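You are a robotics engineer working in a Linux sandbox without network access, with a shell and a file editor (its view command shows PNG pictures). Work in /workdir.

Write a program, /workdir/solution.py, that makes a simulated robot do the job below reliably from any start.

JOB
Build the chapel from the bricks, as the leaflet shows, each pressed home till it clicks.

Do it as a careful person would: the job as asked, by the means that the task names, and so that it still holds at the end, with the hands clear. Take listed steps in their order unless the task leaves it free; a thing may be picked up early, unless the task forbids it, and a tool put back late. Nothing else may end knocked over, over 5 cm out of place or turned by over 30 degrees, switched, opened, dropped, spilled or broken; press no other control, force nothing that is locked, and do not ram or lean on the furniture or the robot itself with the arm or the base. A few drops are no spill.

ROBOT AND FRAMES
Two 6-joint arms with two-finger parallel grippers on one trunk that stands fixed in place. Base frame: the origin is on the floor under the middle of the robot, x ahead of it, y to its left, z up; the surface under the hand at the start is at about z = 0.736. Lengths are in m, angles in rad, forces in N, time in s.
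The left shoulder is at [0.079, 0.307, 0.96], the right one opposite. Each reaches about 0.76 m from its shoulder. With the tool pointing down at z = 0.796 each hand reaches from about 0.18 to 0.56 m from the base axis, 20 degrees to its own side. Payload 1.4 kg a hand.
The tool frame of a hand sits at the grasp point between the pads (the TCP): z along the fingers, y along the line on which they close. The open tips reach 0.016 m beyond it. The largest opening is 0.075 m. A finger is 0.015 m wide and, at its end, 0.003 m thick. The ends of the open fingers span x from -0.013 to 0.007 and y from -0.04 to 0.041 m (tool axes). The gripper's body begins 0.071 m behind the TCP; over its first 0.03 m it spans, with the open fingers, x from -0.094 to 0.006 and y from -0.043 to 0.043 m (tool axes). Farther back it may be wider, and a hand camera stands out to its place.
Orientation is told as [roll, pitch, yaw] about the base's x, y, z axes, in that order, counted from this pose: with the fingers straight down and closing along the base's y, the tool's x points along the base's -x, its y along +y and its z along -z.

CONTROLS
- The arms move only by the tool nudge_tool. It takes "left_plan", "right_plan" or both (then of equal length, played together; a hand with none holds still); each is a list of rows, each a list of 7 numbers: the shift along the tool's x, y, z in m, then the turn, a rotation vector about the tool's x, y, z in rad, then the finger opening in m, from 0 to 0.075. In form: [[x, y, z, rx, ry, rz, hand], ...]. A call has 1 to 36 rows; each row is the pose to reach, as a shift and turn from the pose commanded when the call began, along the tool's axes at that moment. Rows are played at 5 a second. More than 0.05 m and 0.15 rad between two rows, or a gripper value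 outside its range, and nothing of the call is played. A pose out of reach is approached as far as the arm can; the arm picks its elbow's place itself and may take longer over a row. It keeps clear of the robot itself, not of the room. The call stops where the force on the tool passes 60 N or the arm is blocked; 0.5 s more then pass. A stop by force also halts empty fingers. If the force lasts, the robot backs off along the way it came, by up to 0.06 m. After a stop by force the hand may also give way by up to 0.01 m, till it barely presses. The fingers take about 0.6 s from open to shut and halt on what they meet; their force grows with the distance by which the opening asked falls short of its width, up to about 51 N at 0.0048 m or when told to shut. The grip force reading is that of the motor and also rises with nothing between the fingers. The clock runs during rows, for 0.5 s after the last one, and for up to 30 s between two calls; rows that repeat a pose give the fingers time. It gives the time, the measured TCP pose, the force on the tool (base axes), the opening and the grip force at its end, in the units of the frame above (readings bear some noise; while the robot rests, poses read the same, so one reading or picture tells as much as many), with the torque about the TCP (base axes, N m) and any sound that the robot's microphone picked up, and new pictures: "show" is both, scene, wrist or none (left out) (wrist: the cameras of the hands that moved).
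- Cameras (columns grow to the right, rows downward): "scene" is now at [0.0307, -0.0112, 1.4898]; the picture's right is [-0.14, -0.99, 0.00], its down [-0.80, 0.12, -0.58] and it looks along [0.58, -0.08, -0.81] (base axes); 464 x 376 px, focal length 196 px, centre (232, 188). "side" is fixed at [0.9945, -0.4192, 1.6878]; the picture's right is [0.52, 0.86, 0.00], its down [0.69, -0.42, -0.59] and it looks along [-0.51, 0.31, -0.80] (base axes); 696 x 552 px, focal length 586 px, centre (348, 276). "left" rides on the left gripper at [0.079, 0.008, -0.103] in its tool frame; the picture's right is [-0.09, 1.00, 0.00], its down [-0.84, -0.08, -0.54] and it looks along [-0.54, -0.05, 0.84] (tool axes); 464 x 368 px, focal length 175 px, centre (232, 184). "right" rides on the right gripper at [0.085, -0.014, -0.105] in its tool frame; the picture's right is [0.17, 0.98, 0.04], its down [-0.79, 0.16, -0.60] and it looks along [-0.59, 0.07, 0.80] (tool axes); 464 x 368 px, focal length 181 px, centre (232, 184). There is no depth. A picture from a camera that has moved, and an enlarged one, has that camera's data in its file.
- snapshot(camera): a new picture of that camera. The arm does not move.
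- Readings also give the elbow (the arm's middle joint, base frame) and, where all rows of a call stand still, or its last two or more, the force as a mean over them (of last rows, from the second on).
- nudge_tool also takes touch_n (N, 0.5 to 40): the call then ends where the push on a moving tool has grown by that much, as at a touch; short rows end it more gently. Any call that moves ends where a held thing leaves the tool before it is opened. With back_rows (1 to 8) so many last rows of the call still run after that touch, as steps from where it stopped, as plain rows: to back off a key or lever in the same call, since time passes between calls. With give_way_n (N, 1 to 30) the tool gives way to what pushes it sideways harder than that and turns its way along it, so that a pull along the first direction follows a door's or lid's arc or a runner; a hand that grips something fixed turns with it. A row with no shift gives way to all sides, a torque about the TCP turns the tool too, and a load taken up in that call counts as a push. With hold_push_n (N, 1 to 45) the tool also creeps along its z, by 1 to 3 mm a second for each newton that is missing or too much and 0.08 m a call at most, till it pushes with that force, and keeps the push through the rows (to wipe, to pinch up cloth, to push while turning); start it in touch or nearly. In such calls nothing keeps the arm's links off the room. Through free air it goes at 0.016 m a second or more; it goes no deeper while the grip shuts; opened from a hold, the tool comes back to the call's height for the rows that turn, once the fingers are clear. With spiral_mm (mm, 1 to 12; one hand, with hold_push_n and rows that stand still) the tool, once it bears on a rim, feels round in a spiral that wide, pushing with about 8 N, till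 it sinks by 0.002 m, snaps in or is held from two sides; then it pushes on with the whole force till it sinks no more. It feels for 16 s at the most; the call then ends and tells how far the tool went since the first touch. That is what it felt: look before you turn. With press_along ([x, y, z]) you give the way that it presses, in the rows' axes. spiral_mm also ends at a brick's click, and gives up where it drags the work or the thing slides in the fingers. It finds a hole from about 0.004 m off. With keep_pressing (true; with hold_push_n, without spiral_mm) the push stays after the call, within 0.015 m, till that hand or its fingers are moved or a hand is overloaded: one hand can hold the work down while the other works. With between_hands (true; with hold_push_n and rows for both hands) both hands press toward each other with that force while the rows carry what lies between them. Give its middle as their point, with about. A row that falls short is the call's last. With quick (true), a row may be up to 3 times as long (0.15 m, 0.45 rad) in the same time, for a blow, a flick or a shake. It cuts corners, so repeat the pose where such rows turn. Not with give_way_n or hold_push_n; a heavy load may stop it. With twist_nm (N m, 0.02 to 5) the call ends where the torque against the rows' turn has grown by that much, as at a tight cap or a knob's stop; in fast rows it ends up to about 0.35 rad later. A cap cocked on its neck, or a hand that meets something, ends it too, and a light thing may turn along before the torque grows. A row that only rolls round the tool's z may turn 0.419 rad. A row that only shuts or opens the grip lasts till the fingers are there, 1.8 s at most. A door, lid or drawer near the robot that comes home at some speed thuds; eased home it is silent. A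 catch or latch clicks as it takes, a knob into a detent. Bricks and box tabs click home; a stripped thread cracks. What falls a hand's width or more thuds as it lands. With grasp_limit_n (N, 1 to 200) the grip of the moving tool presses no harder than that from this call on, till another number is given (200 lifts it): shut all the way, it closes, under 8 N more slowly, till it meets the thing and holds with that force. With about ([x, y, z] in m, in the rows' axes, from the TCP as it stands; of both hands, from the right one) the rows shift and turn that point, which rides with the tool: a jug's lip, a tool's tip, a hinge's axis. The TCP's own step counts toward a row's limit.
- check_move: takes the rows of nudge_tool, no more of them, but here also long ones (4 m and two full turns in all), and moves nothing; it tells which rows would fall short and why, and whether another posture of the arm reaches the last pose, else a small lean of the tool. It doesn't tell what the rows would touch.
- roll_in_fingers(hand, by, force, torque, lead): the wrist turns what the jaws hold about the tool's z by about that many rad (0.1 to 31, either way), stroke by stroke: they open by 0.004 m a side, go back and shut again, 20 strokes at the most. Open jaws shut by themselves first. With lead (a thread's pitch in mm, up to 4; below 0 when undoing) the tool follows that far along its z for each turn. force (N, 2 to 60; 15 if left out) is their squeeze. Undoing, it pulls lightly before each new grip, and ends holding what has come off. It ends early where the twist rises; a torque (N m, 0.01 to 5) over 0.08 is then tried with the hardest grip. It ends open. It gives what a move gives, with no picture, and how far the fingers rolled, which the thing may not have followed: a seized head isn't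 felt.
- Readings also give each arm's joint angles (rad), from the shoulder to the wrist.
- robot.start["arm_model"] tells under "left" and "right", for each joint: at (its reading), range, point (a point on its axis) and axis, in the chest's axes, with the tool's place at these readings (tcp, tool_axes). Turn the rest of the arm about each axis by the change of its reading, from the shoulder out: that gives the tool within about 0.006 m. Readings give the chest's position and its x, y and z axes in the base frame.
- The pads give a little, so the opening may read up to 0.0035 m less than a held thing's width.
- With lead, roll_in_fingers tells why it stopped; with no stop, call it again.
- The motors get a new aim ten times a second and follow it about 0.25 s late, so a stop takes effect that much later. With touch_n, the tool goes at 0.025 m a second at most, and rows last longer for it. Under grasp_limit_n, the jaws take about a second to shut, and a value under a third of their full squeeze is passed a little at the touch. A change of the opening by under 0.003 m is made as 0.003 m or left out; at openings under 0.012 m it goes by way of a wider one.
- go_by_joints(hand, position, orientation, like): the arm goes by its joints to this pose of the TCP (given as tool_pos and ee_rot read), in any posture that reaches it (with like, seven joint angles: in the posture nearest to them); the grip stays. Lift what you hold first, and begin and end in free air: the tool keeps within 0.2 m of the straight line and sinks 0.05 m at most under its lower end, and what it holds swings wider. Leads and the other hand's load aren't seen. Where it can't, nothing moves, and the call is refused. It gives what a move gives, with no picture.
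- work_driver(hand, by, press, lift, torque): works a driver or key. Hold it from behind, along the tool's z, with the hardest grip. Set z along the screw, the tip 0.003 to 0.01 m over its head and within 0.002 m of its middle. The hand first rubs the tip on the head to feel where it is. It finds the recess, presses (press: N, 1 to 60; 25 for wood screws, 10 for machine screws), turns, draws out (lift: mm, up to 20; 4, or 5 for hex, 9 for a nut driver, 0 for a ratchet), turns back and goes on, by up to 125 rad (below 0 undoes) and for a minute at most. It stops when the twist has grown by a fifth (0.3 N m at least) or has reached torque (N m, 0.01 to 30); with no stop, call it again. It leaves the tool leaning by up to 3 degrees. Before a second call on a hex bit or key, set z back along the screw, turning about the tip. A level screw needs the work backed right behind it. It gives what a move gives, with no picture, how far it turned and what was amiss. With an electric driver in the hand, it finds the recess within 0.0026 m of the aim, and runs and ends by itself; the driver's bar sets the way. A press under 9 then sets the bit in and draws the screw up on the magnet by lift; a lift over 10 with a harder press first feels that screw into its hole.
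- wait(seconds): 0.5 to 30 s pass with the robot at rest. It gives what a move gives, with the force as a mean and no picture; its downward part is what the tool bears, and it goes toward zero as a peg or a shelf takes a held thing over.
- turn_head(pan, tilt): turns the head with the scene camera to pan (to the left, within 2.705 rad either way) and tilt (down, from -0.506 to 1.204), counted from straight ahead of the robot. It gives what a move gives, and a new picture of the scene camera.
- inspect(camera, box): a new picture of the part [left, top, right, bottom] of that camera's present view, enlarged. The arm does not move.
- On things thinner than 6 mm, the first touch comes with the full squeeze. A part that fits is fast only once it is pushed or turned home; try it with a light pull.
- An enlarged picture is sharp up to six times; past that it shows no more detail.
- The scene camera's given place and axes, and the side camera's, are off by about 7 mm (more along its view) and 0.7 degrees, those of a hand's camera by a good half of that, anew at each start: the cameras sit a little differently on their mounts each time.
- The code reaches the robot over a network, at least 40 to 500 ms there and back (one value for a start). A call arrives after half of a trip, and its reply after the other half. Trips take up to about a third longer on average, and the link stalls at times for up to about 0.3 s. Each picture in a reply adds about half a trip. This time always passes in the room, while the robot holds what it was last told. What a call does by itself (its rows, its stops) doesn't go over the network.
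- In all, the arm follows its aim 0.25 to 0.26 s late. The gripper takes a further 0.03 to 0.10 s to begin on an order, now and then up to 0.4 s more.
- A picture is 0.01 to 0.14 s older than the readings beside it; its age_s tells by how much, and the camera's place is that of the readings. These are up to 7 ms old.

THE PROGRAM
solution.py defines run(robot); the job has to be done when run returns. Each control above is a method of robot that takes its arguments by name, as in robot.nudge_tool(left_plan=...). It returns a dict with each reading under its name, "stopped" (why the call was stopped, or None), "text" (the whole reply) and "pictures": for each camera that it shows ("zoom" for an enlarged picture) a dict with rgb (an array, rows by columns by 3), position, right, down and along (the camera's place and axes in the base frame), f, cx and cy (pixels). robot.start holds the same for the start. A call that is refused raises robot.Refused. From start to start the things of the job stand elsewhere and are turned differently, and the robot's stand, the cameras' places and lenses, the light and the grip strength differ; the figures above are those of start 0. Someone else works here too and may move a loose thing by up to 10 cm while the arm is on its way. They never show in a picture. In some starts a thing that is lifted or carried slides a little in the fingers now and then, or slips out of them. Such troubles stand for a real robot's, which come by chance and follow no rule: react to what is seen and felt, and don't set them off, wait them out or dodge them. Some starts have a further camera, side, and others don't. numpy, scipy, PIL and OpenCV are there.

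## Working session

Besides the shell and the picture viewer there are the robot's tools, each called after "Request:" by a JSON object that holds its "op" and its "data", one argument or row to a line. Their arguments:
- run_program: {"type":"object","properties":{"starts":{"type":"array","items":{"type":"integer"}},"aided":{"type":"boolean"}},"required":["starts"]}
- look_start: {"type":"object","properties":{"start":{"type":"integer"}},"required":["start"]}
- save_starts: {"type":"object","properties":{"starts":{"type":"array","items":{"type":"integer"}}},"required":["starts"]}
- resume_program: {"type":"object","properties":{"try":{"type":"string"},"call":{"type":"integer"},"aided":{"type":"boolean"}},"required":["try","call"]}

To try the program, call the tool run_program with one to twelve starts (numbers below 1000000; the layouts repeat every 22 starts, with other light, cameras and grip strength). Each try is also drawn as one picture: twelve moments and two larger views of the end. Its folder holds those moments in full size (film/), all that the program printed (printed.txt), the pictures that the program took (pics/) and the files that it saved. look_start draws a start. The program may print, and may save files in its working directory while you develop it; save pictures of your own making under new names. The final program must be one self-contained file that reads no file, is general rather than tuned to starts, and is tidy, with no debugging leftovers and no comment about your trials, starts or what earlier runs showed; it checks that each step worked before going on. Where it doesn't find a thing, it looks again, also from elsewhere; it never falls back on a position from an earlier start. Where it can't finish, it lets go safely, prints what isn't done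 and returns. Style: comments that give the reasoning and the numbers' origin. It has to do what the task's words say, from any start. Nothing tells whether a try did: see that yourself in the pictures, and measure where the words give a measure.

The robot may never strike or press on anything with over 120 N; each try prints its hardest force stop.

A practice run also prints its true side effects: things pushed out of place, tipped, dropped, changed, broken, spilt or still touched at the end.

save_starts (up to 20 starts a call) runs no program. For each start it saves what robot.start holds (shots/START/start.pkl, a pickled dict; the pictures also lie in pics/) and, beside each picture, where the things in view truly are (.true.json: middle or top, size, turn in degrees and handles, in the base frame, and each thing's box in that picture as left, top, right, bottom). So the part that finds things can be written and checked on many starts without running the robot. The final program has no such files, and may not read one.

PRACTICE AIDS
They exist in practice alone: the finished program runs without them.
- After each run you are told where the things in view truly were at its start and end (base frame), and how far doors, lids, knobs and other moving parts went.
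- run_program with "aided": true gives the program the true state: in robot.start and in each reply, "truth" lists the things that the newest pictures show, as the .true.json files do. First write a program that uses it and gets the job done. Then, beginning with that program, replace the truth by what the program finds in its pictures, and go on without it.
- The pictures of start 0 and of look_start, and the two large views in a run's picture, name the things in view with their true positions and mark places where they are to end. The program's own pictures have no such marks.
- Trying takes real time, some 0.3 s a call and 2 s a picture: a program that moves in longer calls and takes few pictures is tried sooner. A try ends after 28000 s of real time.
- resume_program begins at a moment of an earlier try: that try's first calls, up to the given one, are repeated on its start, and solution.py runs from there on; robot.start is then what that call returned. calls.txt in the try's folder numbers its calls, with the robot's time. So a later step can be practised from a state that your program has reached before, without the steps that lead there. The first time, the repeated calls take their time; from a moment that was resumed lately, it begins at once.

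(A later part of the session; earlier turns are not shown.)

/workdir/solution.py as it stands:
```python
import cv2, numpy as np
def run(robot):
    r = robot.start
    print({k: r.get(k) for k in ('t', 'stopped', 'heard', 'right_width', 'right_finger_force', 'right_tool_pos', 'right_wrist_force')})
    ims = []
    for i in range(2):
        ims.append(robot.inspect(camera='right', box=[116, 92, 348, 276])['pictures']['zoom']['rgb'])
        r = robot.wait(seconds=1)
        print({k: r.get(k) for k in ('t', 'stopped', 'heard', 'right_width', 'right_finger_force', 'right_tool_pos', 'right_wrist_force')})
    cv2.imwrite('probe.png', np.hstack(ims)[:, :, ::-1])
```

```bash
cd /workdir && cp tmp/solution_final_v5.py solution.py && cat src/g_fit.py
```

```text
# ---------------------------------------------------------------- fitting a piece on its studs

class Fitting:
    """Sets the held piece on the studs of its place and presses it home.

    The studs only take a piece that is within half a millimetre, the arm lands it within about
    one, and a piece that is slid over the studs drags the light base plate along. So the piece
    is set down lightly, measured, lifted and set down anew, till it sinks onto the studs.
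    """

    TRIES = 40
    LIFT = 0.01          # between tries; the piece then stays below the top of a neighbour
    # The pictures show a piece 4.6 mm above its place on top of the studs, 3.2 mm on their lead-in, 0.3 mm when home.
    ON_TOPS, ENTERED, HOME = 0.0046, 0.0039, 0.0019
    # The measure is least sure along the line of sight, so later tries are spread out that way.
    SEARCH = np.array([0, 0, 0, 0, 0, 0, 0.6, -0.6, 0, 1.2, -1.2]) / 1000
    SPREAD = (0.005, 0.005, 0.002, 0.03, 0.03, 0.05)

    def __init__(self, hand, slot):
        self.hand, self.room, self.slot, self.shape = hand, hand.room, slot, hand.piece.shape
        self.place = self.room.plate.frame @ slot
        self.parts = [(shape, inverse(slot) @ frame) for shape, frame in chapel_parts(self.room.built)]
        self.beside = [(shape, frame) for shape, frame in self.parts[1:] if abs(frame[2, 3]) < 0.001]
        # The side on which the piece will touch a neighbour, in the place's axes.
        self.toward = np.zeros(3)
        for way in ((1, 0, 0), (-1, 0, 0), (0, 1, 0), (0, -1, 0)):
            nudged = footprint(self.shape, pose(np.multiply(way, 0.002)))
            if any(overlap(nudged, footprint(*part)) > 1e-5 for part in self.beside):
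                self.toward += way
        self.offset = None   # the piece's pose, as seen from its place
        self.slant = None    # the line of sight to the piece, per unit of descent
        self.quality = 0     # of the last fit of the chapel
        self.rests = []      # the heights measured while the piece rested on top of the studs
        self.slid = False    # whether it has moved in the fingers since then
        self.unpressed = 0   # the height that was last measured before pressing

    def measure(self, wide=False, pressed=False):
        """Measures the piece and the chapel in one picture, so that the camera's errors cancel.

        Pressed, the links bend by more than the readings tell, but the piece stays where it was on the studs.
        """
        hand = self.hand
        view = hand.look((apply(hand.camera @ hand.held, self.shape.middle) + self.place[:3, 3]) / 2, 0.1 if wide else 0.047)
        guess = hand.held @ inverse(self.offset) if pressed else inverse(hand.camera) @ self.place
        if not wide:
            self.slid = hand.has_slid(view, [(shape, guess @ frame, 0.001) for shape, frame in self.beside])
        blinds = hand.blinds() + [(self.shape, hand.held, 0.001)]
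        if wide:
            seen, quality = locate_on_studs(view, self.parts, guess, 0.014, self.SPREAD, blinds,
                                            turns=(-0.1, -0.05, 0, 0.05, 0.1), lifts=(-0.005, 0, 0.005))
        else:
            seen, quality = locate(view, self.parts, guess, 0.005, self.SPREAD, blinds=blinds, keep=2,
                                   lifts=(0, 0.003) if pressed else (0,))
            # A close picture may match one stud off; a wide one shows the plate's outline as well.
            if quality < self.quality - 0.08 or norm((inverse(guess) @ seen)[:2, 3]) > 0.005:
                return self.measure(True, pressed)
        self.quality = quality
        self.note = f'q {hand.qh:.2f} {quality:.2f} moved {six(inverse(guess) @ seen)[[0, 1, 5]]}'  #D
        shot(view, 'fit', ([(self.shape, np.eye(4))], hand.held, hand.blinds()), (self.parts, seen, blinds))  #D
        if quality < 0.6:
            raise Mishap('the chapel is not where it was seen')
        self.place, self.offset = hand.camera @ seen, inverse(seen) @ hand.held
        self.slant = apply(hand.held, self.shape.middle) @ seen[:3, :3]
        self.slant /= -self.slant[2]
        if not pressed:
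            self.unpressed = self.offset[2, 3]
        self.room.plate.frame = levelled(self.place) @ inverse(self.slot)
        return seen

    def hover(self):
        """Brings the piece over its place, 5 mm off from a neighbour."""
        hand, expected = self.hand, levelled(self.place)
        hand.travel(hand.bringing(expected @ pose(UP * HOVER_HEIGHT - 0.005 * self.toward)))
        hand.see_held()
        self.rests, self.slid = [], False
        seen = self.measure(wide=True)
        log('  hover', six(self.offset), self.note, 'tilt', np.degrees(turn_of(self.place @ inverse(levelled(self.place))))[:2])  #D
        if norm(self.place[:3, 3] - expected[:3, 3]) > 0.02:
            raise Mishap('the base plate has been moved')
        expected[2, 3] = TABLE + self.slot[2, 3]
        hand.learn(seen, expected, (0.008, 0.008, 0.002, 0.008, 0.008, 0.05))
        self.place = hand.camera @ seen

    def rates(self):
        """How the piece shifts and turns, in its place's axes, per joint."""
        hand = self.hand
        axes = chain(hand.side, hand.joints + hand.error[:6])[1]
        rates = jacobian(axes, (hand.camera @ hand.held)[:3, 3] - hand.error[6:])
        return np.vstack([self.place[:3, :3].T @ rates[:3], self.place[:3, :3].T @ rates[3:]])

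    def correction(self, miss, joints):
        """The turns of these joints that best undo a miss, and what is left of it, in what the studs allow."""
        allowed = np.array([0.00025, 0.00025, 0.00025, 0.02, 0.02, 0.0004 / self.shape.radius])
        rates = self.rates() * joints / allowed[:, None]
        turns = np.linalg.lstsq(rates, -miss / allowed, rcond=None)[0]
        return turns, norm(rates @ turns + miss / allowed)

    def peck(self, landing, moving, height):
        """Lifts the piece and sets it down at the joint angles landing, coming toward the neighbour if there is one."""
        hand, toward = self.hand, self.place[:3, :3] @ self.toward
        outward = flat(0, 0, 0, landing[0] + hand.error[0])[:3, 0]
        back = height * self.place[:3, 2] - 0.003 * outward * (outward @ toward)
        aims, run = hand.descent(landing, back, np.where(self.toward @ self.rates()[:3] < 0, -1, 1), moving)
        # Aiming 3 mm too deep keeps the lifting joints running, and the path straight, till the piece touches.
        drop = run * hand.LIFTING
        aims += [landing + drop * deeper / height + hand.lag(np.sign(drop)) for deeper in (0, 0.003)]
        aims += [aims[-1] + hand.pushing(-TOUCH * UP, self.place[:3, 3], landing)] * 2
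        self.room.clicks_due = max(self.room.clicks_due, 1)   # any click so far was another piece's
        hand.play(aims)
        hand.check()

    def at_height(self, height):
        """Where the line of sight to the piece passes this height above the place.

        A picture tells directions to 0.05 mm here, but distances only to about 1 mm.
        """
        return self.offset[:3, 3] + self.slant * (self.offset[2, 3] - height)

    def position(self):
        """Where the piece is. The error in distance is the same in each picture, and shows when it rests on the studs."""
        return self.at_height(self.offset[2, 3] + self.ON_TOPS - np.median(self.rests or self.ON_TOPS))

    def position_if_entered(self):
        """The point of the line of sight that is most nearly over the place."""
        along = self.offset[:2, 3] @ self.slant[:2] / (self.slant[:2] @ self.slant[:2])
        return self.offset[:3, 3] - along * self.slant

    def may_have_entered(self):
        point = self.position_if_entered()
        return norm(point[:2]) < 0.0009 and -0.0015 < point[2] < self.ON_TOPS + 0.0005

    def has_dropped(self):
        """Whether pressing has sunk the piece by most of the 4.3 mm. The error in distance cancels in that difference."""
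        low = self.may_have_entered() and self.position_if_entered()[2] < 0.0028
        return low and self.unpressed - self.offset[2, 3] > 0.003

    def has_clicked(self):
        return not self.room.clicks_due and self.may_have_entered() and self.position_if_entered()[2] < 0.0012

    def has_entered(self):
        point = self.position()
        near = norm(point[:2]) < (0.004 if point[2] < self.HOME else 0.0025)   # the deeper it is, the surer
        return self.has_clicked() or self.has_dropped() or self.may_have_entered() and point[2] < self.ENTERED and near

    def is_home(self):
        height = (self.position()[2] + self.position_if_entered()[2]) / 2
        return self.has_clicked() or self.has_dropped() or self.has_entered() and height < self.HOME

    def press(self):
        """Presses harder and harder till the piece is seen to be home and has clicked. True if the studs have it."""
        hand = self.hand
        for force in PRESSES:
            hand.press(self.place[:3, 3], force)
            stopped = hand.aim is None
            self.measure(pressed=True)
            self.room.clicks_due = max(self.room.clicks_due, int(not self.is_home()))
            log('  press', force, six(self.offset, 2), self.position() * 1000, self.position_if_entered()[2] * 1000, self.note, hand.reply[hand.name + '_wrist_force'], self.room.clicks_due, 'SLID' * int(self.slid))  #D
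            trace(kind='press', step=self.room.built, arm=hand.name, force=force, offset=self.offset, slant=self.slant, due=self.room.clicks_due, p=self.position(), e=self.position_if_entered())  #D
            if not self.room.clicks_due or stopped or force > PRESSES[0] and not self.has_entered():
                break
            if norm((hand.held - hand.measured[0])[:3, 3]) > 0.002:   # the grip passes on no more than this
                break
            # A piece that is down but silent is held askew. Forcing it would prise others loose; the fingertips finish it.
            if force >= PRESSES[2] and self.has_dropped():
                break
        hand.ease_off(self.place[:3, 3])
        self.measure(pressed=True)
        log('  relaxed', six(self.offset, 2), self.position() * 1000, self.note)  #D
        if self.is_home() and not self.room.clicks_due or self.has_dropped() and not self.slid:
            return True
        # A piece on top of the studs can look home if it lies toward the camera, so a light pull decides.
        if self.has_entered() or self.slid:
            height = self.unpressed
            if self.comes_along():
                return True
            self.rests = [height]
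        return False

    def comes_along(self):
        """Lifts the hand a little and looks if the chapel stays behind. If not, it is put back."""
        hand, place, height, rise = self.hand, self.place, min(self.offset[2, 3], self.ON_TOPS), 0.01
        hand.rise(0.013)
        self.place = shifted(place, UP * 0.005)
        try:
            self.measure(wide=True)
            rise = self.place[2, 3] - place[2, 3]
            log('  lift test', six(inverse(place) @ self.place), (self.offset[2, 3] - height) * 1000, self.note)  #D
            if rise < self.offset[2, 3] - height and tilt_of(self.place) < 0.03:
                return False
        except Mishap:
            if self.room.clicks_due:   # neither seen nor heard: the chapel has been moved away
                raise
        hand.rise(0.002 - rise)   # pushed against the table by its topmost piece, the chapel might come apart
        self.place = shifted(self.place, UP * (place[2, 3] - self.place[2, 3]))
        return True

    def seat(self):
        """Ends with the piece in the fingers and on its studs, and home unless that takes more than the grip."""
        hand, trim, counts, miss = self.hand, np.zeros(6), np.zeros(6), None
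        for attempt in range(self.TRIES):
            if not hand.reaches(hand.bringing(self.place @ pose(UP * self.LIFT))):
                raise Mishap('the chapel has shifted out of reach')
            if miss is None or self.slid:
                # Down past the neighbour, well clear of it, and off to the side, to see the piece on top of the studs.
                self.hover()
                aside = (inverse(self.place) @ hand.tool)[:3, 1].round()
                aim = UP * self.ON_TOPS - 0.004 * self.toward + 0.003 * aside * (aside @ self.toward == 0)
                moving, miss = np.ones(6, bool), None
                self.peck(hand.joints_for(hand.bringing(self.place @ pose(aim))), moving, 0.027)
            else:
                aim = UP * self.ON_TOPS + self.SEARCH[attempt % len(self.SEARCH)] * self.slant * (1, 1, 0)
                for joints in ((1, 2, 3), (0, 1, 2, 3), (0, 1, 2, 3, 5), range(6)):   # the fewer move, the less it scatters
                    moving = np.isin(np.arange(6), joints)
                    turns, left = self.correction(miss - (*aim, 0, 0, 0), moving)
                    if left < 1:
                        break
                self.peck(hand.joints + turns + trim * moving, moving, self.LIFT)
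            self.measure()
            resting = abs(self.position()[2] - self.ON_TOPS) < (0.001 if len(self.rests) > 2 else 0.0025)
            if resting and not self.may_have_entered() and self.at_height(self.ON_TOPS) @ self.toward < 0.0001:
                self.rests.append(self.offset[2, 3])
            trace(kind='peck', step=self.room.built, arm=hand.name, n=attempt, moving=moving, offset=self.offset, slant=self.slant, toward=self.toward, place=self.place, p=self.position(), e=self.position_if_entered(), due=self.room.clicks_due)  #D
            log('  peck', attempt, ''.join(str(k + 1) for k in np.flatnonzero(moving)).ljust(6), six(self.offset, 2), self.position() * 1000, self.note, 'SLID' * int(self.slid))  #D
            if self.has_entered() or norm(self.position()[:2]) < 0.0007:
                if self.press():
                    return
                resting = False
            first, miss = miss is None, np.concatenate([self.position(), turn_of(self.offset)])
            if norm(miss[:3] - aim) > 0.012:   # it has caught on something
                miss = None
            elif resting and not first:
                # What the landings miss by, on average, is a fault of the lags and is trimmed away.
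                counts += moving
                fault = np.clip(miss - (*aim, 0, 0, 0), -np.repeat([0.003, 0.03], 3), np.repeat([0.003, 0.03], 3))
                fault *= (1, 1, 0, moving[4], moving[4], moving[5])
                trim += np.maximum(1 / (counts + 1.5), 0.2) * self.correction(fault, moving)[0]
        raise Mishap(f'the {hand.piece.name} does not go onto its studs')

    def slide_back(self, site):
        """Each try drags the base plate a little. The hand that still holds the new piece slides it back to site."""
        hand, plate = self.hand, self.room.plate
        tool = levelled(site @ inverse(plate.frame)) @ hand.tool
        tool[2, 3] = hand.tool[2, 3]
        strayed = norm(footprint(BASE, site) - footprint(BASE, plate.frame)).max()
        if 0.012 < strayed < 0.06 and hand.reaches(tool) and not self.room.in_the_way(site, 0.004):
            log('  slide back', strayed * 1000)  #D
            hand.follow([hand.joints_for(tool)], pace=0.02)
            self.place = hand.camera @ hand.held
            self.measure(pressed=True)

    def let_go(self):
        """Opens the fingers and lifts the hand, making sure that the chapel stays behind."""
        hand, free = self.hand, self.hand.grasp.width + 0.0013
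        hand.piece, opening = None, hand.grasp.width + (0.002 if self.shape is TILE else 0.014)
        for attempt in range(3):
            hand.play([hand.joints] * 4, opening)
            # Beside the tile the fingers may jam between the studs. Hanging from them, the base plate
            # slips down a little each time they shut and open.
            if attempt or hand.width < free:
                hand.rise(0.005)
                for _ in range(6):
                    hand.grip(0)
                    hand.grip(opening)
                    log('  opened', hand.width * 1000)  #D
                    if hand.width > free:
                        break
            if not self.comes_along():
                break
        hand.rise(0.03)
        if not self.has_stayed():
            raise Mishap(f'the {self.shape.name} is not seen on the chapel')

    def has_stayed(self):
        """Whether the chapel, seen from above after letting go, looks more like one with the new piece than without."""
        hand, built = self.hand, self.room.built
        view = hand.look(self.place[:3, 3], 0.07)
        seen, quality = locate(view, self.parts + [(self.shape, np.eye(4))], inverse(hand.camera) @ self.place, 0.007,
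                               self.SPREAD, blinds=hand.blinds())
        without, with_it = (chapel_support(view, seen @ inverse(self.slot), count, hand.blinds())
                            for count in (built - 1, built))
        log('  stayed', quality, with_it - without); shot(view, 'stay', (self.parts + [(self.shape, np.eye(4))], seen, hand.blinds()))  #D
        return quality > 0.6 and with_it > without
```

```bash
cd /workdir && sed -n 1,175p src/e_room.py; grep -n "def spot_for" -A22 src/e_room.py
```

```text
# ---------------------------------------------------------------- keeping clear of things

# Plans are made in the head camera's picture of the room, raised or lowered till the table is this high.
# How each arm truly stands to that picture, its height included, it learns from its own camera.
TABLE = 0.74
# As an obstacle, what a piece lies on is set 12 mm low, for the fingertips have to come right down to it.
TABLE_BOX = pose((0.5, 0, TABLE - 0.112)), (1, 1, 0.1)


class Boxes:
    """Obstacles, each given as the pose of its middle and its half sizes."""

    def __init__(self, boxes):
        backs = np.array([inverse(frame)[:3] for frame, _ in boxes])
        self.turns, self.shifts = backs[:, :, :3].transpose(0, 2, 1), backs[:, None, :, 3]
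        self.halves = np.array([half for _, half in boxes])[:, None]

    def gap(self, balls):
        """The narrowest gap to any of the balls, which are rows of middle and radius."""
        beyond = np.abs(balls[:, :3] @ self.turns + self.shifts) - self.halves
        return (norm(np.maximum(beyond, 0)) + np.minimum(beyond.max(axis=2), 0) - balls[:, 3]).min()


def box_of(shape, frame, wider=0):
    return frame @ pose(UP * shape.top / 2), (*shape.half + wider, shape.top / 2)


def carried(frame, balls):
    return np.column_stack([apply(frame, balls[:, :3]), balls[:, 3]])


def underside(shape):
    """Points all over a shape's underside, as balls of no size."""
    x, y = (np.linspace(-half, half, int(half / 0.008) + 2) for half in shape.half)
    return np.array([(u, v, 0, 0) for u in x for v in y])


# The beam that carries the arms, and the arms' feet, as far out as check_move keeps the hand from them.
ROBOT_BODY = Boxes([(pose((0, 0, 0.75)), (0.156, 0.46, 0.105))]
                   + [(pose((SHOULDER[0], side * SHOULDER[1], 0.9)), (0.05, 0.05, 0.1)) for side in (-1, 1)])
# Balls that cover a finger (y counted from its pad) and the gripper's body; in tool axes, in mm.
FINGER_BALLS = np.array([(2, 1.5, 13, 4), (1, 3, 1, 5), (-11, 2, 1, 5), (0, 4, -13, 6), (-18, 3, -13, 6),
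                         (-3, 8, -30, 10), (-26, 6, -30, 10), (-8, 13, -52, 14), (-38, 11, -52, 14),
                         (-74, 10, -64, 16)]) / 1000
GRIPPER_BALLS = np.array([(-72, -22, -86, 24), (-72, 22, -86, 24), (-16, -22, -86, 24), (-16, 22, -86, 24),
                          (-44, 0, -115, 36), (-44, 0, -165, 42), (20, 0, -130, 12), (55, 0, -125, 12)]) / 1000


def hand_balls(arm, opening):
    """The fingers, the gripper and its camera, whose housing lies 2 cm behind the lens; in tool axes."""
    finger = FINGER_BALLS + (0, opening / 2, 0, 0)
    return np.vstack([finger, finger * (1, -1, 1, 1), GRIPPER_BALLS, (*apply(arm.mount, (0, 0, -0.02)), 0.019)])


def clearance(arm, joints, hand, boxes):
    """How clear the arm is, at these joint angles, of the boxes and of the robot's own body."""
    tool, axes = chain(arm.side, joints + arm.error[:6])
    elbow, pitch, wrist = (axes[joint][0] for joint in (2, 3, 4))
    links = [wrist + 0.05 * axes[4][1], wrist - 0.05 * axes[4][1]] + [pitch + (elbow - pitch) * k / 4 for k in range(4)]
    balls = np.vstack([carried(tool, hand), np.column_stack([links, np.full(6, 0.04)])])
    # The robot guards its body by the aims, which lead the readings by a centimetre, not by where the hand truly is.
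    own = ROBOT_BODY.gap(carried(chain(arm.side, joints)[0], hand)) - 0.014
    return min(boxes.gap(balls + (*arm.error[6:], 0)), own)


def fits(arm, tool, opening, boxes, margin=0.006, spare=0.004):
    return arm.reaches(tool, spare) and clearance(arm, arm.joints_for(tool), hand_balls(arm, opening), boxes) > margin


def find_route(arm, goal, hand, boxes):
    """Joint angles that lead up, across and down to goal; as low and short as is clear. Or None."""
    def headroom(tool):
        return (carried(tool, hand)[:, 2] - hand[:, 3]).min() - TABLE

    first, last = arm.joints, arm.joints_for(goal)
    # Under way the hand strays up to a centimetre from its path; at the ends it may be closer to things.
    at_ends = [min(clearance(arm, joints, hand, boxes) - 0.003, 0.012) for joints in (first, last)]
    for height, pull in sorted(product(np.arange(0.02, 0.27, 0.02), (0, 0.07, 0.14)), key=sum):
        corners = [arm.joints_near(shifted(end, UP * max(height - headroom(end), 0)), pull) for end in (arm.tool, goal)]
        legs = ((corners[0], corners[1], 0.016), (first, corners[0], at_ends[0]), (last, corners[1], at_ends[1]))
        if headroom(arm.tool_at(np.mean(corners, axis=0))) > 0.018 and all(
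                clearance(arm, a + (b - a) * share, hand, boxes) > margin for a, b, margin in legs
                for share in np.linspace(1, 0, 2 + int(np.abs(b - a).max() / 0.04))):
            return corners + [last]
    return None


# ---------------------------------------------------------------- how to hold things

# hand is the tool's pose in the piece's frame; width is what the fingers shut on, opening what they come with.
# turned, if the piece is to be set down on another face, is its shape and the same grasp as they will be then.
Grasp = namedtuple('Grasp', 'hand width opening lean turned', defaults=[None])
LOOK_HEIGHT = 0.04     # from this far above a grasp the open fingers clear the loose bricks
HOVER_HEIGHT = 0.034   # a brick held this far above its place clears the studs of its neighbour
TOUCH = 8              # N; sinks a piece that has found its studs by a millimetre or more
PRESSES = (15, 25, 36, 46, 54)   # a push fit takes up to 38 N and the friction eats up to 15 N; calls stop at 60 N
# Leaning the hand outward lengthens the reach; standing it up keeps its camera off the robot's body.
CARRY_LEANS = (UPRIGHT, *np.radians([25, 0, 33, -12, 40, -25, 45, 50]))
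TURN_LEANS = np.radians([-33, 50])   # any further, and the gripper's body or its camera comes too near the table
SWINGS = np.radians([0, 40, -40, 80, -80, 110, -110])


def hand_pose(tip, heading, lean=UPRIGHT, twist=0):
    """The tool's pose with the fingertips at tip, leaning toward heading, the way its camera looks."""
    return (flat(*tip, heading) @ pose(turn=(0, -lean, 0)) @ pose(turn=(0, 0, twist))
            @ pose(turn=FINGERS_DOWN) @ pose(-TIP))


def tip_overhang(lean):
    """How far the fingers' lowest corner lies below TIP; their ends are 8 mm wide."""
    return 0.004 * abs(np.sin(lean)) + 0.0007 * np.cos(lean)


def grasps_of(shape, lean=UPRIGHT, crosswise=False):
    """The ways to hold an upright piece by its long sides; with crosswise, by its ends too."""
    grasps = []
    for quarter in range(4):
        length, width = shape.half[::-1] if quarter % 2 else shape.half
        if width <= length or crosswise:
            # On a brick the fingers stay above the studs beside its place; on a thin piece, just off the ground.
            thin = shape.height == THIN or shape.sloped and quarter % 2
            lowest = 0.0013 if thin else 0.0058 if shape.sloped or lean > UPRIGHT else 0.0075
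            middle = (0.003 if shape.sloped and not thin else 0, 0, lowest + tip_overhang(lean))
            reach = -0.002 if lean < 0.7 else min(0.010 - length, 0.0)   # at full stretch, take the near end
            hand = flat(*middle, quarter * np.pi / 2) @ hand_pose((reach, 0, 0), 0, lean)
            grasps.append(Grasp(hand, 2 * width, min(2 * width + 0.02, WIDEST), lean))
    return grasps


def presses_on(shape):
    """Where and how hard to press on a piece, which does not click while a side stands a hair proud.

    The middle comes first and last. The corner studs get less force, for the fingertips might skid off and strike the table.
    """
    # On a narrow brick only the two inner studs are sure to have something beneath them.
    x, y = (PITCH / 2, 0.001) if shape.narrow else shape.half - PITCH / 2
    middle = -0.006 * shape.sloped, 0   # there the fingers clear a sloped brick's studs; they do not slip on its slope
    profile = (-shape.half[0], shape.half[0] - PITCH), (SLOPE_LIP, BRICK) if shape.sloped else (shape.top, shape.top)
    return [((u, v, np.interp(u, *profile, right=shape.top)), PRESSES if (u, v) == middle else PRESSES[:3])
            for u, v in (middle, (-x, -y), (x, y), (-x, y), (x, -y), middle)]


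def toward_end(shape, grasp, end):
    """The grasp moved to 8 mm from one end of the piece (1), or from the other (-1)."""
    along = np.cross(grasp.hand[:3, 1], UP)
    return grasp._replace(hand=shifted(grasp.hand, end * along * max(np.abs(along[:2]) @ shape.half - 0.008, 0)))


def grip_height(shape, lean):
    """How high the fingertips are to be on a piece that may have fallen over."""
    if shape.top < 0.012 or shape.kind.sloped and abs(shape.rest[2, 2]) > 0.5:
        return 0.0013 + tip_overhang(lean)
    return max(shape.top - 0.015, 0.007)


def fallen_grasps(shape, lean, turning=False):
    """The ways to hold a fallen piece across the axis of a quarter turn toward upright; with turning, to make that turn."""
    grasps = []
    for goal in sorted([shape.kind] + falls(shape.kind, alike=True), key=lambda goal: goal.top):
        then = shape.rest @ inverse(goal.rest)   # the frame of the next way to lie, in that of the present one
        up = then[:3, 2]
        if abs(up[2]) < 0.01 and goal.rest[2, 2] > shape.rest[2, 2] + 0.5:
            tip = UP * grip_height(shape, lean) + up * (grip_height(goal, 0) + up @ then[:3, 3])
            for way in (-np.sign(lean),) if turning else (1, -1):
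                hand = hand_pose(tip, np.arctan2(way * up[1], way * up[0]), lean)
                width = np.ptp(shape.corners @ hand[:3, 1])
                grasp = Grasp(hand, width, min(width + 0.026, WIDEST), lean)
                after = grasp._replace(hand=inverse(then) @ hand, lean=lean + way * np.pi / 2)
                grasps.append(grasp._replace(turned=(goal, after)) if turning else grasp)
    return grasps


def chapel_grasps(built, lean):
435:    def spot_for(self, arm):
436-        """Any free pose on the table to which the arm can bring the piece that it holds; None if there is none."""
437-        if arm.piece is self.plate and not self.in_the_way(self.plate.frame, 0.004):
438-            return self.plate.frame
439-        boxes = self.boxes([arm.piece])
440-        for spot, swing in product(self.free_spots(arm.piece, self.plate.frame), SWINGS):
441-            frame = facing(arm, arm.grasp, spot, swing)
442-            if can_take(arm, frame, arm.grasp, boxes):
443-                return frame
444-        return None
445-
446-    def in_the_way(self, site, margin=0.016):
447-        return [piece for piece in self.loose
448-                if off_plate(site, np.pad(footprint(piece.shape, piece.frame), ((0, 0), (0, 1)))).min() < margin]
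449-
450-    def suits(self, site, which=any):
451-        """Whether any, or all, of the arms can do each of the remaining steps with the base plate at site."""
452-        return all(which(can_do(arm, step, site) for arm in self.arms) for step in CHAPEL[self.built:][::-1])
453-
454-    def plate_carry(self, site):
455-        """(arm, grasp, pose) that carries the base plate to site, once that is cleared. Or None."""
456-        boxes = self.boxes([self.plate] + self.in_the_way(site))
457-        ways_round = (site,) if self.built else (site, site @ flat(0, 0, 0, np.pi))
```

```bash
cd /workdir && sed -n 175,215p src/e_room.py; grep -n "class Overview" -A95 src/c_survey.py
```

```text
def chapel_grasps(built, lean):
    """The ways to hold the base plate with so many pieces on it."""
    if built > 1:   # by the topmost piece, as near to the middle as that reaches
        shape, _, slot = CHAPEL[built - 1]
        inward = np.clip(inverse(slot)[0, 3], 0.01 - shape.half[0], shape.half[0] - 0.01)
        return [grasp._replace(hand=slot @ pose((inward, 0, 0)) @ grasp.hand)
                for grasp in grasps_of(shape, lean) if abs(grasp.hand[1, 1]) > 0.5]
    if lean <= 0:   # the fingers' slanted edges would come down on the studs
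        return []
    # The plate is too wide for the hand, so it is pinched by two studs that lie diagonally, clear of the tile.
    across = np.sqrt(2) * PITCH
    # Each fingertip comes down on the plate midway between four studs; leaning shifts its outline back.
    tip = (0.005 * lean - 0.0026, 0, tip_overhang(lean) - 0.001)
    return [Grasp(flat(0, built * PITCH, THIN, heading) @ hand_pose(tip, 0, lean),
                  across + 2 * STUD_RADIUS, 2 * across - 0.0035, lean) for heading in np.pi / 4 * np.arange(1, 8, 2)]


def facing(arm, grasp, spot, swing):
    """The pose of a piece at spot that has the hand which holds it heading outward, but for swing."""
    heading = np.arctan2(*arm.outward(spot)[1::-1]) + swing
    # The leans span a little less than a quarter turn; a turned piece that is held low tips the rest of the way by itself.
    short = (grasp.lean - np.clip(grasp.lean, *TURN_LEANS)) * (apply(grasp.hand, TIP)[2] < 0.012)
    return flat(*spot, heading - np.arctan2(-grasp.hand[0, 1], grasp.hand[1, 1])) @ pose(turn=short * grasp.hand[:3, 1])


def can_take(arm, frame, grasp, boxes):
    tool = frame @ grasp.hand
    if any(norm((tool - other)[:3, 3]) < 0.015 and norm(turn_of(inverse(tool) @ other)) < 0.1 for other in arm.failed):
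        return False
    # The hand has to fit, and its camera's line of sight to the piece has to be free.
    sight = np.pad(np.linspace(arm.mount[:3, 3], 0.3 * arm.mount[:3, 3], 12), ((0, 0), (0, 1)))
    return (all(fits(arm, shifted(tool, UP * lift), grasp.opening, boxes) for lift in (0, LOOK_HEIGHT))
            and boxes.gap(carried(tool, sight)) > 0)


def can_build(arm, place, grasp):
    """Whether the arm can hover over a place and press on it, with aims that then lie far beneath the tool."""
    tool = place @ grasp.hand
    if not (arm.reaches(tool, 0.01) and arm.reaches(shifted(tool, UP * HOVER_HEIGHT), 0.006)):
        return False
    joints, hand = arm.joints_for(tool), hand_balls(arm, grasp.width + 0.016)
376:class Overview:
377-    """What a picture from well above shows of the table, at about a pixel to the millimetre."""
378-
379-    def __init__(self, picture, camera, table):
380-        self.picture, self.camera, self.table = picture, camera, table
381-        self.view = View(picture)
382-        middle = np.zeros(self.view.rgb.shape[:2], np.uint8)
383-        corners = [(x, y, table) for x, y in ((0.3, -0.3), (0.6, -0.3), (0.6, 0.3), (0.3, 0.3))]
384-        cv2.fillConvexPoly(middle, np.int32(self.view.project(apply(inverse(camera), corners))), 1)
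385-        self.bare = bare_table(self.view.rgb, middle > 0)
386-        top = cv2.fillConvexPoly(np.zeros_like(middle), cv2.convexHull(cv2.findNonZero(np.uint8(self.bare))), 1)
387-        self.things = top * ~self.bare
388-        self.things[np.flatnonzero(self.bare.mean(axis=1) > 0.6).max(initial=0):] = 0   # the robot's own beam
389-        self.outline = self.ground_outline(top)
390-
391-    def ground_outline(self, mask):
392-        pixels = cv2.convexHull(cv2.findNonZero(np.uint8(mask)))[:, 0]
393-        return np.float32(on_level(self.view, self.camera, pixels, self.table)[:, :2])
394-
395-    def covered(self, known):
396-        """The pixels that show any of known, a list of (shape, pose in the room)."""
397-        return silhouettes(self.view, [(shape, inverse(self.camera) @ frame) for shape, frame in known])
398-
399-    def is_bare(self, shape, frame):
400-        return share(self.bare, self.covered([(shape, frame)])) > 0.5
401-
402-    def blobs(self, hidden, radius):
403-        """What lies on the table outside the mask hidden. Bricks have bare table about them; printed ones do not."""
404-        mask = grown(grown(self.things * ~hidden, -radius), radius)
405-        return mask & (cv2.blur(np.float32(self.bare), (81, 81)) > 0.15)
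406-
407-    def leaflet(self, known):
408-        """The leaflet as a list of one box, or of none. It is the big thing at the table's far side."""
409-        mask = self.things * ~self.covered(known)
410-        count, labels, stats, middles = cv2.connectedComponentsWithStats(np.uint8(grown(grown(mask, -25), 25)))
411-        far = [k for k in range(1, count) if on_level(self.view, self.camera, middles[k], self.table)[0] > 0.6]
412-        if not far:
413-            return []
414-        blob = labels == max(far, key=lambda k: stats[k, 4])
415-        self.things = self.things * ~grown(blob, 3)
416-        # Its foot is the straight part of the blob's lower border; bricks that touch it there are outvoted.
417-        columns = np.flatnonzero(blob.any(axis=0))
418-        rows = len(blob) - 1 - blob[::-1, columns].argmax(axis=0)
419-        border = on_level(self.view, self.camera, np.column_stack([columns, rows]), self.table)
420-        pairs = np.random.default_rng(0).integers(len(border), size=(200, 2))
421-        lines = [flat(*border[a], np.arctan2(*(border[b] - border[a])[1::-1]) - np.pi / 2)
422-                 for a, b in np.sort(pairs)[:, ::-1]]
423-        foot = max(lines, key=lambda line: (np.abs(apply(inverse(line), border)[:, 0]) < 0.005).sum())
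424-        back, along, _ = apply(inverse(foot), border).T
425-        along = along[back < 0.03]   # higher up, the card looks wider than it is
426-        # The card leans back by a good 15 degrees and is 0.3 m high.
427-        middle = foot @ pose((0, (along.min() + along.max()) / 2, 0), (0, np.radians(15), 0)) @ pose((0.1, 0, 0.16))
428-        return [(middle, (0.1, np.ptp(along) / 2 + 0.01, 0.18))]
429-
430-    def base_plate(self, parts):
431-        """The pose of the base plate with what is built on it, or None."""
432-        red, green, blue = np.moveaxis(self.view.rgb.astype(np.int16), 2, 0)
433-        greens = grown(grown(self.things * (green > 1.2 * red + 8) * (green > 1.15 * blue + 8), 7), -7)
434-        _, labels, stats, _ = cv2.connectedComponentsWithStats(np.uint8(greens))
435-        best, spread = (0.5, None), (0.01, 0.01, 0.002, 0.01, 0.01, 0.1)
436-        for label in np.argsort(-stats[1:, 4])[:2] + 1:
437-            mask = labels == label
438-            if stats[label, 4] < 1500 or self.bare[grown(mask, 25) & ~mask].mean() < 0.15:
439-                continue
440-            ground = on_level(self.view, self.camera, np.argwhere(mask)[:, ::-1], self.table + THIN)
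441-            (x, y), _, angle = cv2.minAreaRect(np.float32(ground[:, :2]))
442-            view = View(cropped(self.picture, stats[label, :2] - 120, stats[label, :2] + stats[label, 2:4] + 80))
443-            for yaw in np.radians(angle) + np.arange(2 if len(parts) == 1 else 4) * np.pi / 2:
444-                seen, quality = locate(view, parts, inverse(self.camera) @ flat(x, y, self.table, yaw), 0.025,
445-                                       spread, turns=np.radians([-2, 0, 2]), keep=4)
446-                if quality > best[0]:
447-                    best = (quality, view, seen)
448-        return best[1] and self.camera @ locate_on_studs(best[1], parts, best[2], 0.002, spread)[0]
449-
450-    def loose_pieces(self, known):
451-        """Sightings of all small shapes but those in known."""
452-        count, labels, stats, _ = cv2.connectedComponentsWithStats(np.uint8(self.blobs(self.covered(known), 4)))
453-        trials = []
454-        for label in range(1, count):
455-            if stats[label, 4] < 200:
456-                continue
457-            pixels = np.argwhere(labels == label)[:, ::-1]
458-            # A blob too big for one brick may be several that touch: search it cell by cell.
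459-            cell = 110 if stats[label, 4] < 4500 and stats[label, 2:4].max() < 110 else 45
460-            cells = (pixels - pixels.min(axis=0)) // cell @ (1, 1000)
461-            for key in np.unique(cells):
462-                part = pixels[cells == key]
463-                if len(part) >= 200:
464-                    low = np.maximum(part.min(axis=0) - 70, 0)
465-                    view = View(cropped(self.picture, low, part.max(axis=0) + 70))
466-                    patch = np.zeros(view.rgb.shape[:2], np.uint8)
467-                    patch[part[:, 1] - low[1], part[:, 0] - low[0]] = 1
468-                    trials += search_patch(view, self.camera, grown(patch, 2), self.table)
469-        found, taken, covered = [], [footprint(*part) for part in known], self.covered(known)
470-        for sighting in sorted(trials, key=lambda s: -s.worth):
471-            ground = footprint(sighting.shape, sighting.frame)
```

```bash
cd /workdir && python3 dev/last.py 075; cat dev/make.py; sed -n 1,40p solution.py
```

```text
import glob,sys
src=''.join(open(f).read() for f in sorted(glob.glob('/workdir/src/*.py')))
if sys.argv[1:]==['final']:
    src=''.join(l for l in src.splitlines(True) if not l.rstrip().endswith('#D'))
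else:
    src+='\n\n'+open('/workdir/dev/debug.py').read()+''.join(open(f).read() for f in sys.argv[1:])
compile(src,'solution.py','exec'); open('/workdir/solution.py','w').write(src); print(len(src.splitlines()),'lines')
"""Builds the leaflet's chapel from the bricks on the table.

The head camera finds the base plate and every brick by fitting their edges. The plate is carried to
where both arms reach it, and bricks that lie too far off or have fallen over are fetched or righted.
Each piece is then taken, set on its studs and pressed till it clicks. The arms' readings are several
millimetres off, so the hand's camera steers all of this: it sees the piece and its place in one picture.
Whenever a check fails, the hands lift clear, the head looks at the table again and the plan is made anew.

Lengths are in m, angles in rad and forces in N, unless a comment says otherwise.
"""
from collections import namedtuple
from contextlib import contextmanager, suppress
from copy import copy
from itertools import islice, product

import cv2
import numpy as np
from scipy.optimize import linear_sum_assignment
from scipy.spatial import ConvexHull
from scipy.spatial.transform import Rotation

cv2.setNumThreads(1)
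UP = np.array([0.0, 0.0, 1.0])


# ---------------------------------------------------------------- poses (4 x 4 matrices)

def pose(position=(0, 0, 0), turn=(0, 0, 0)):
    """A pose from a place and a rotation vector or matrix."""
    out = np.eye(4)
    turn = np.asarray(turn, float)
    out[:3, :3] = turn if turn.ndim == 2 else cv2.Rodrigues(turn)[0]
    out[:3, 3] = position
    return out


def flat(x, y, z, yaw):
    return pose((x, y, z), (0, 0, yaw))
```

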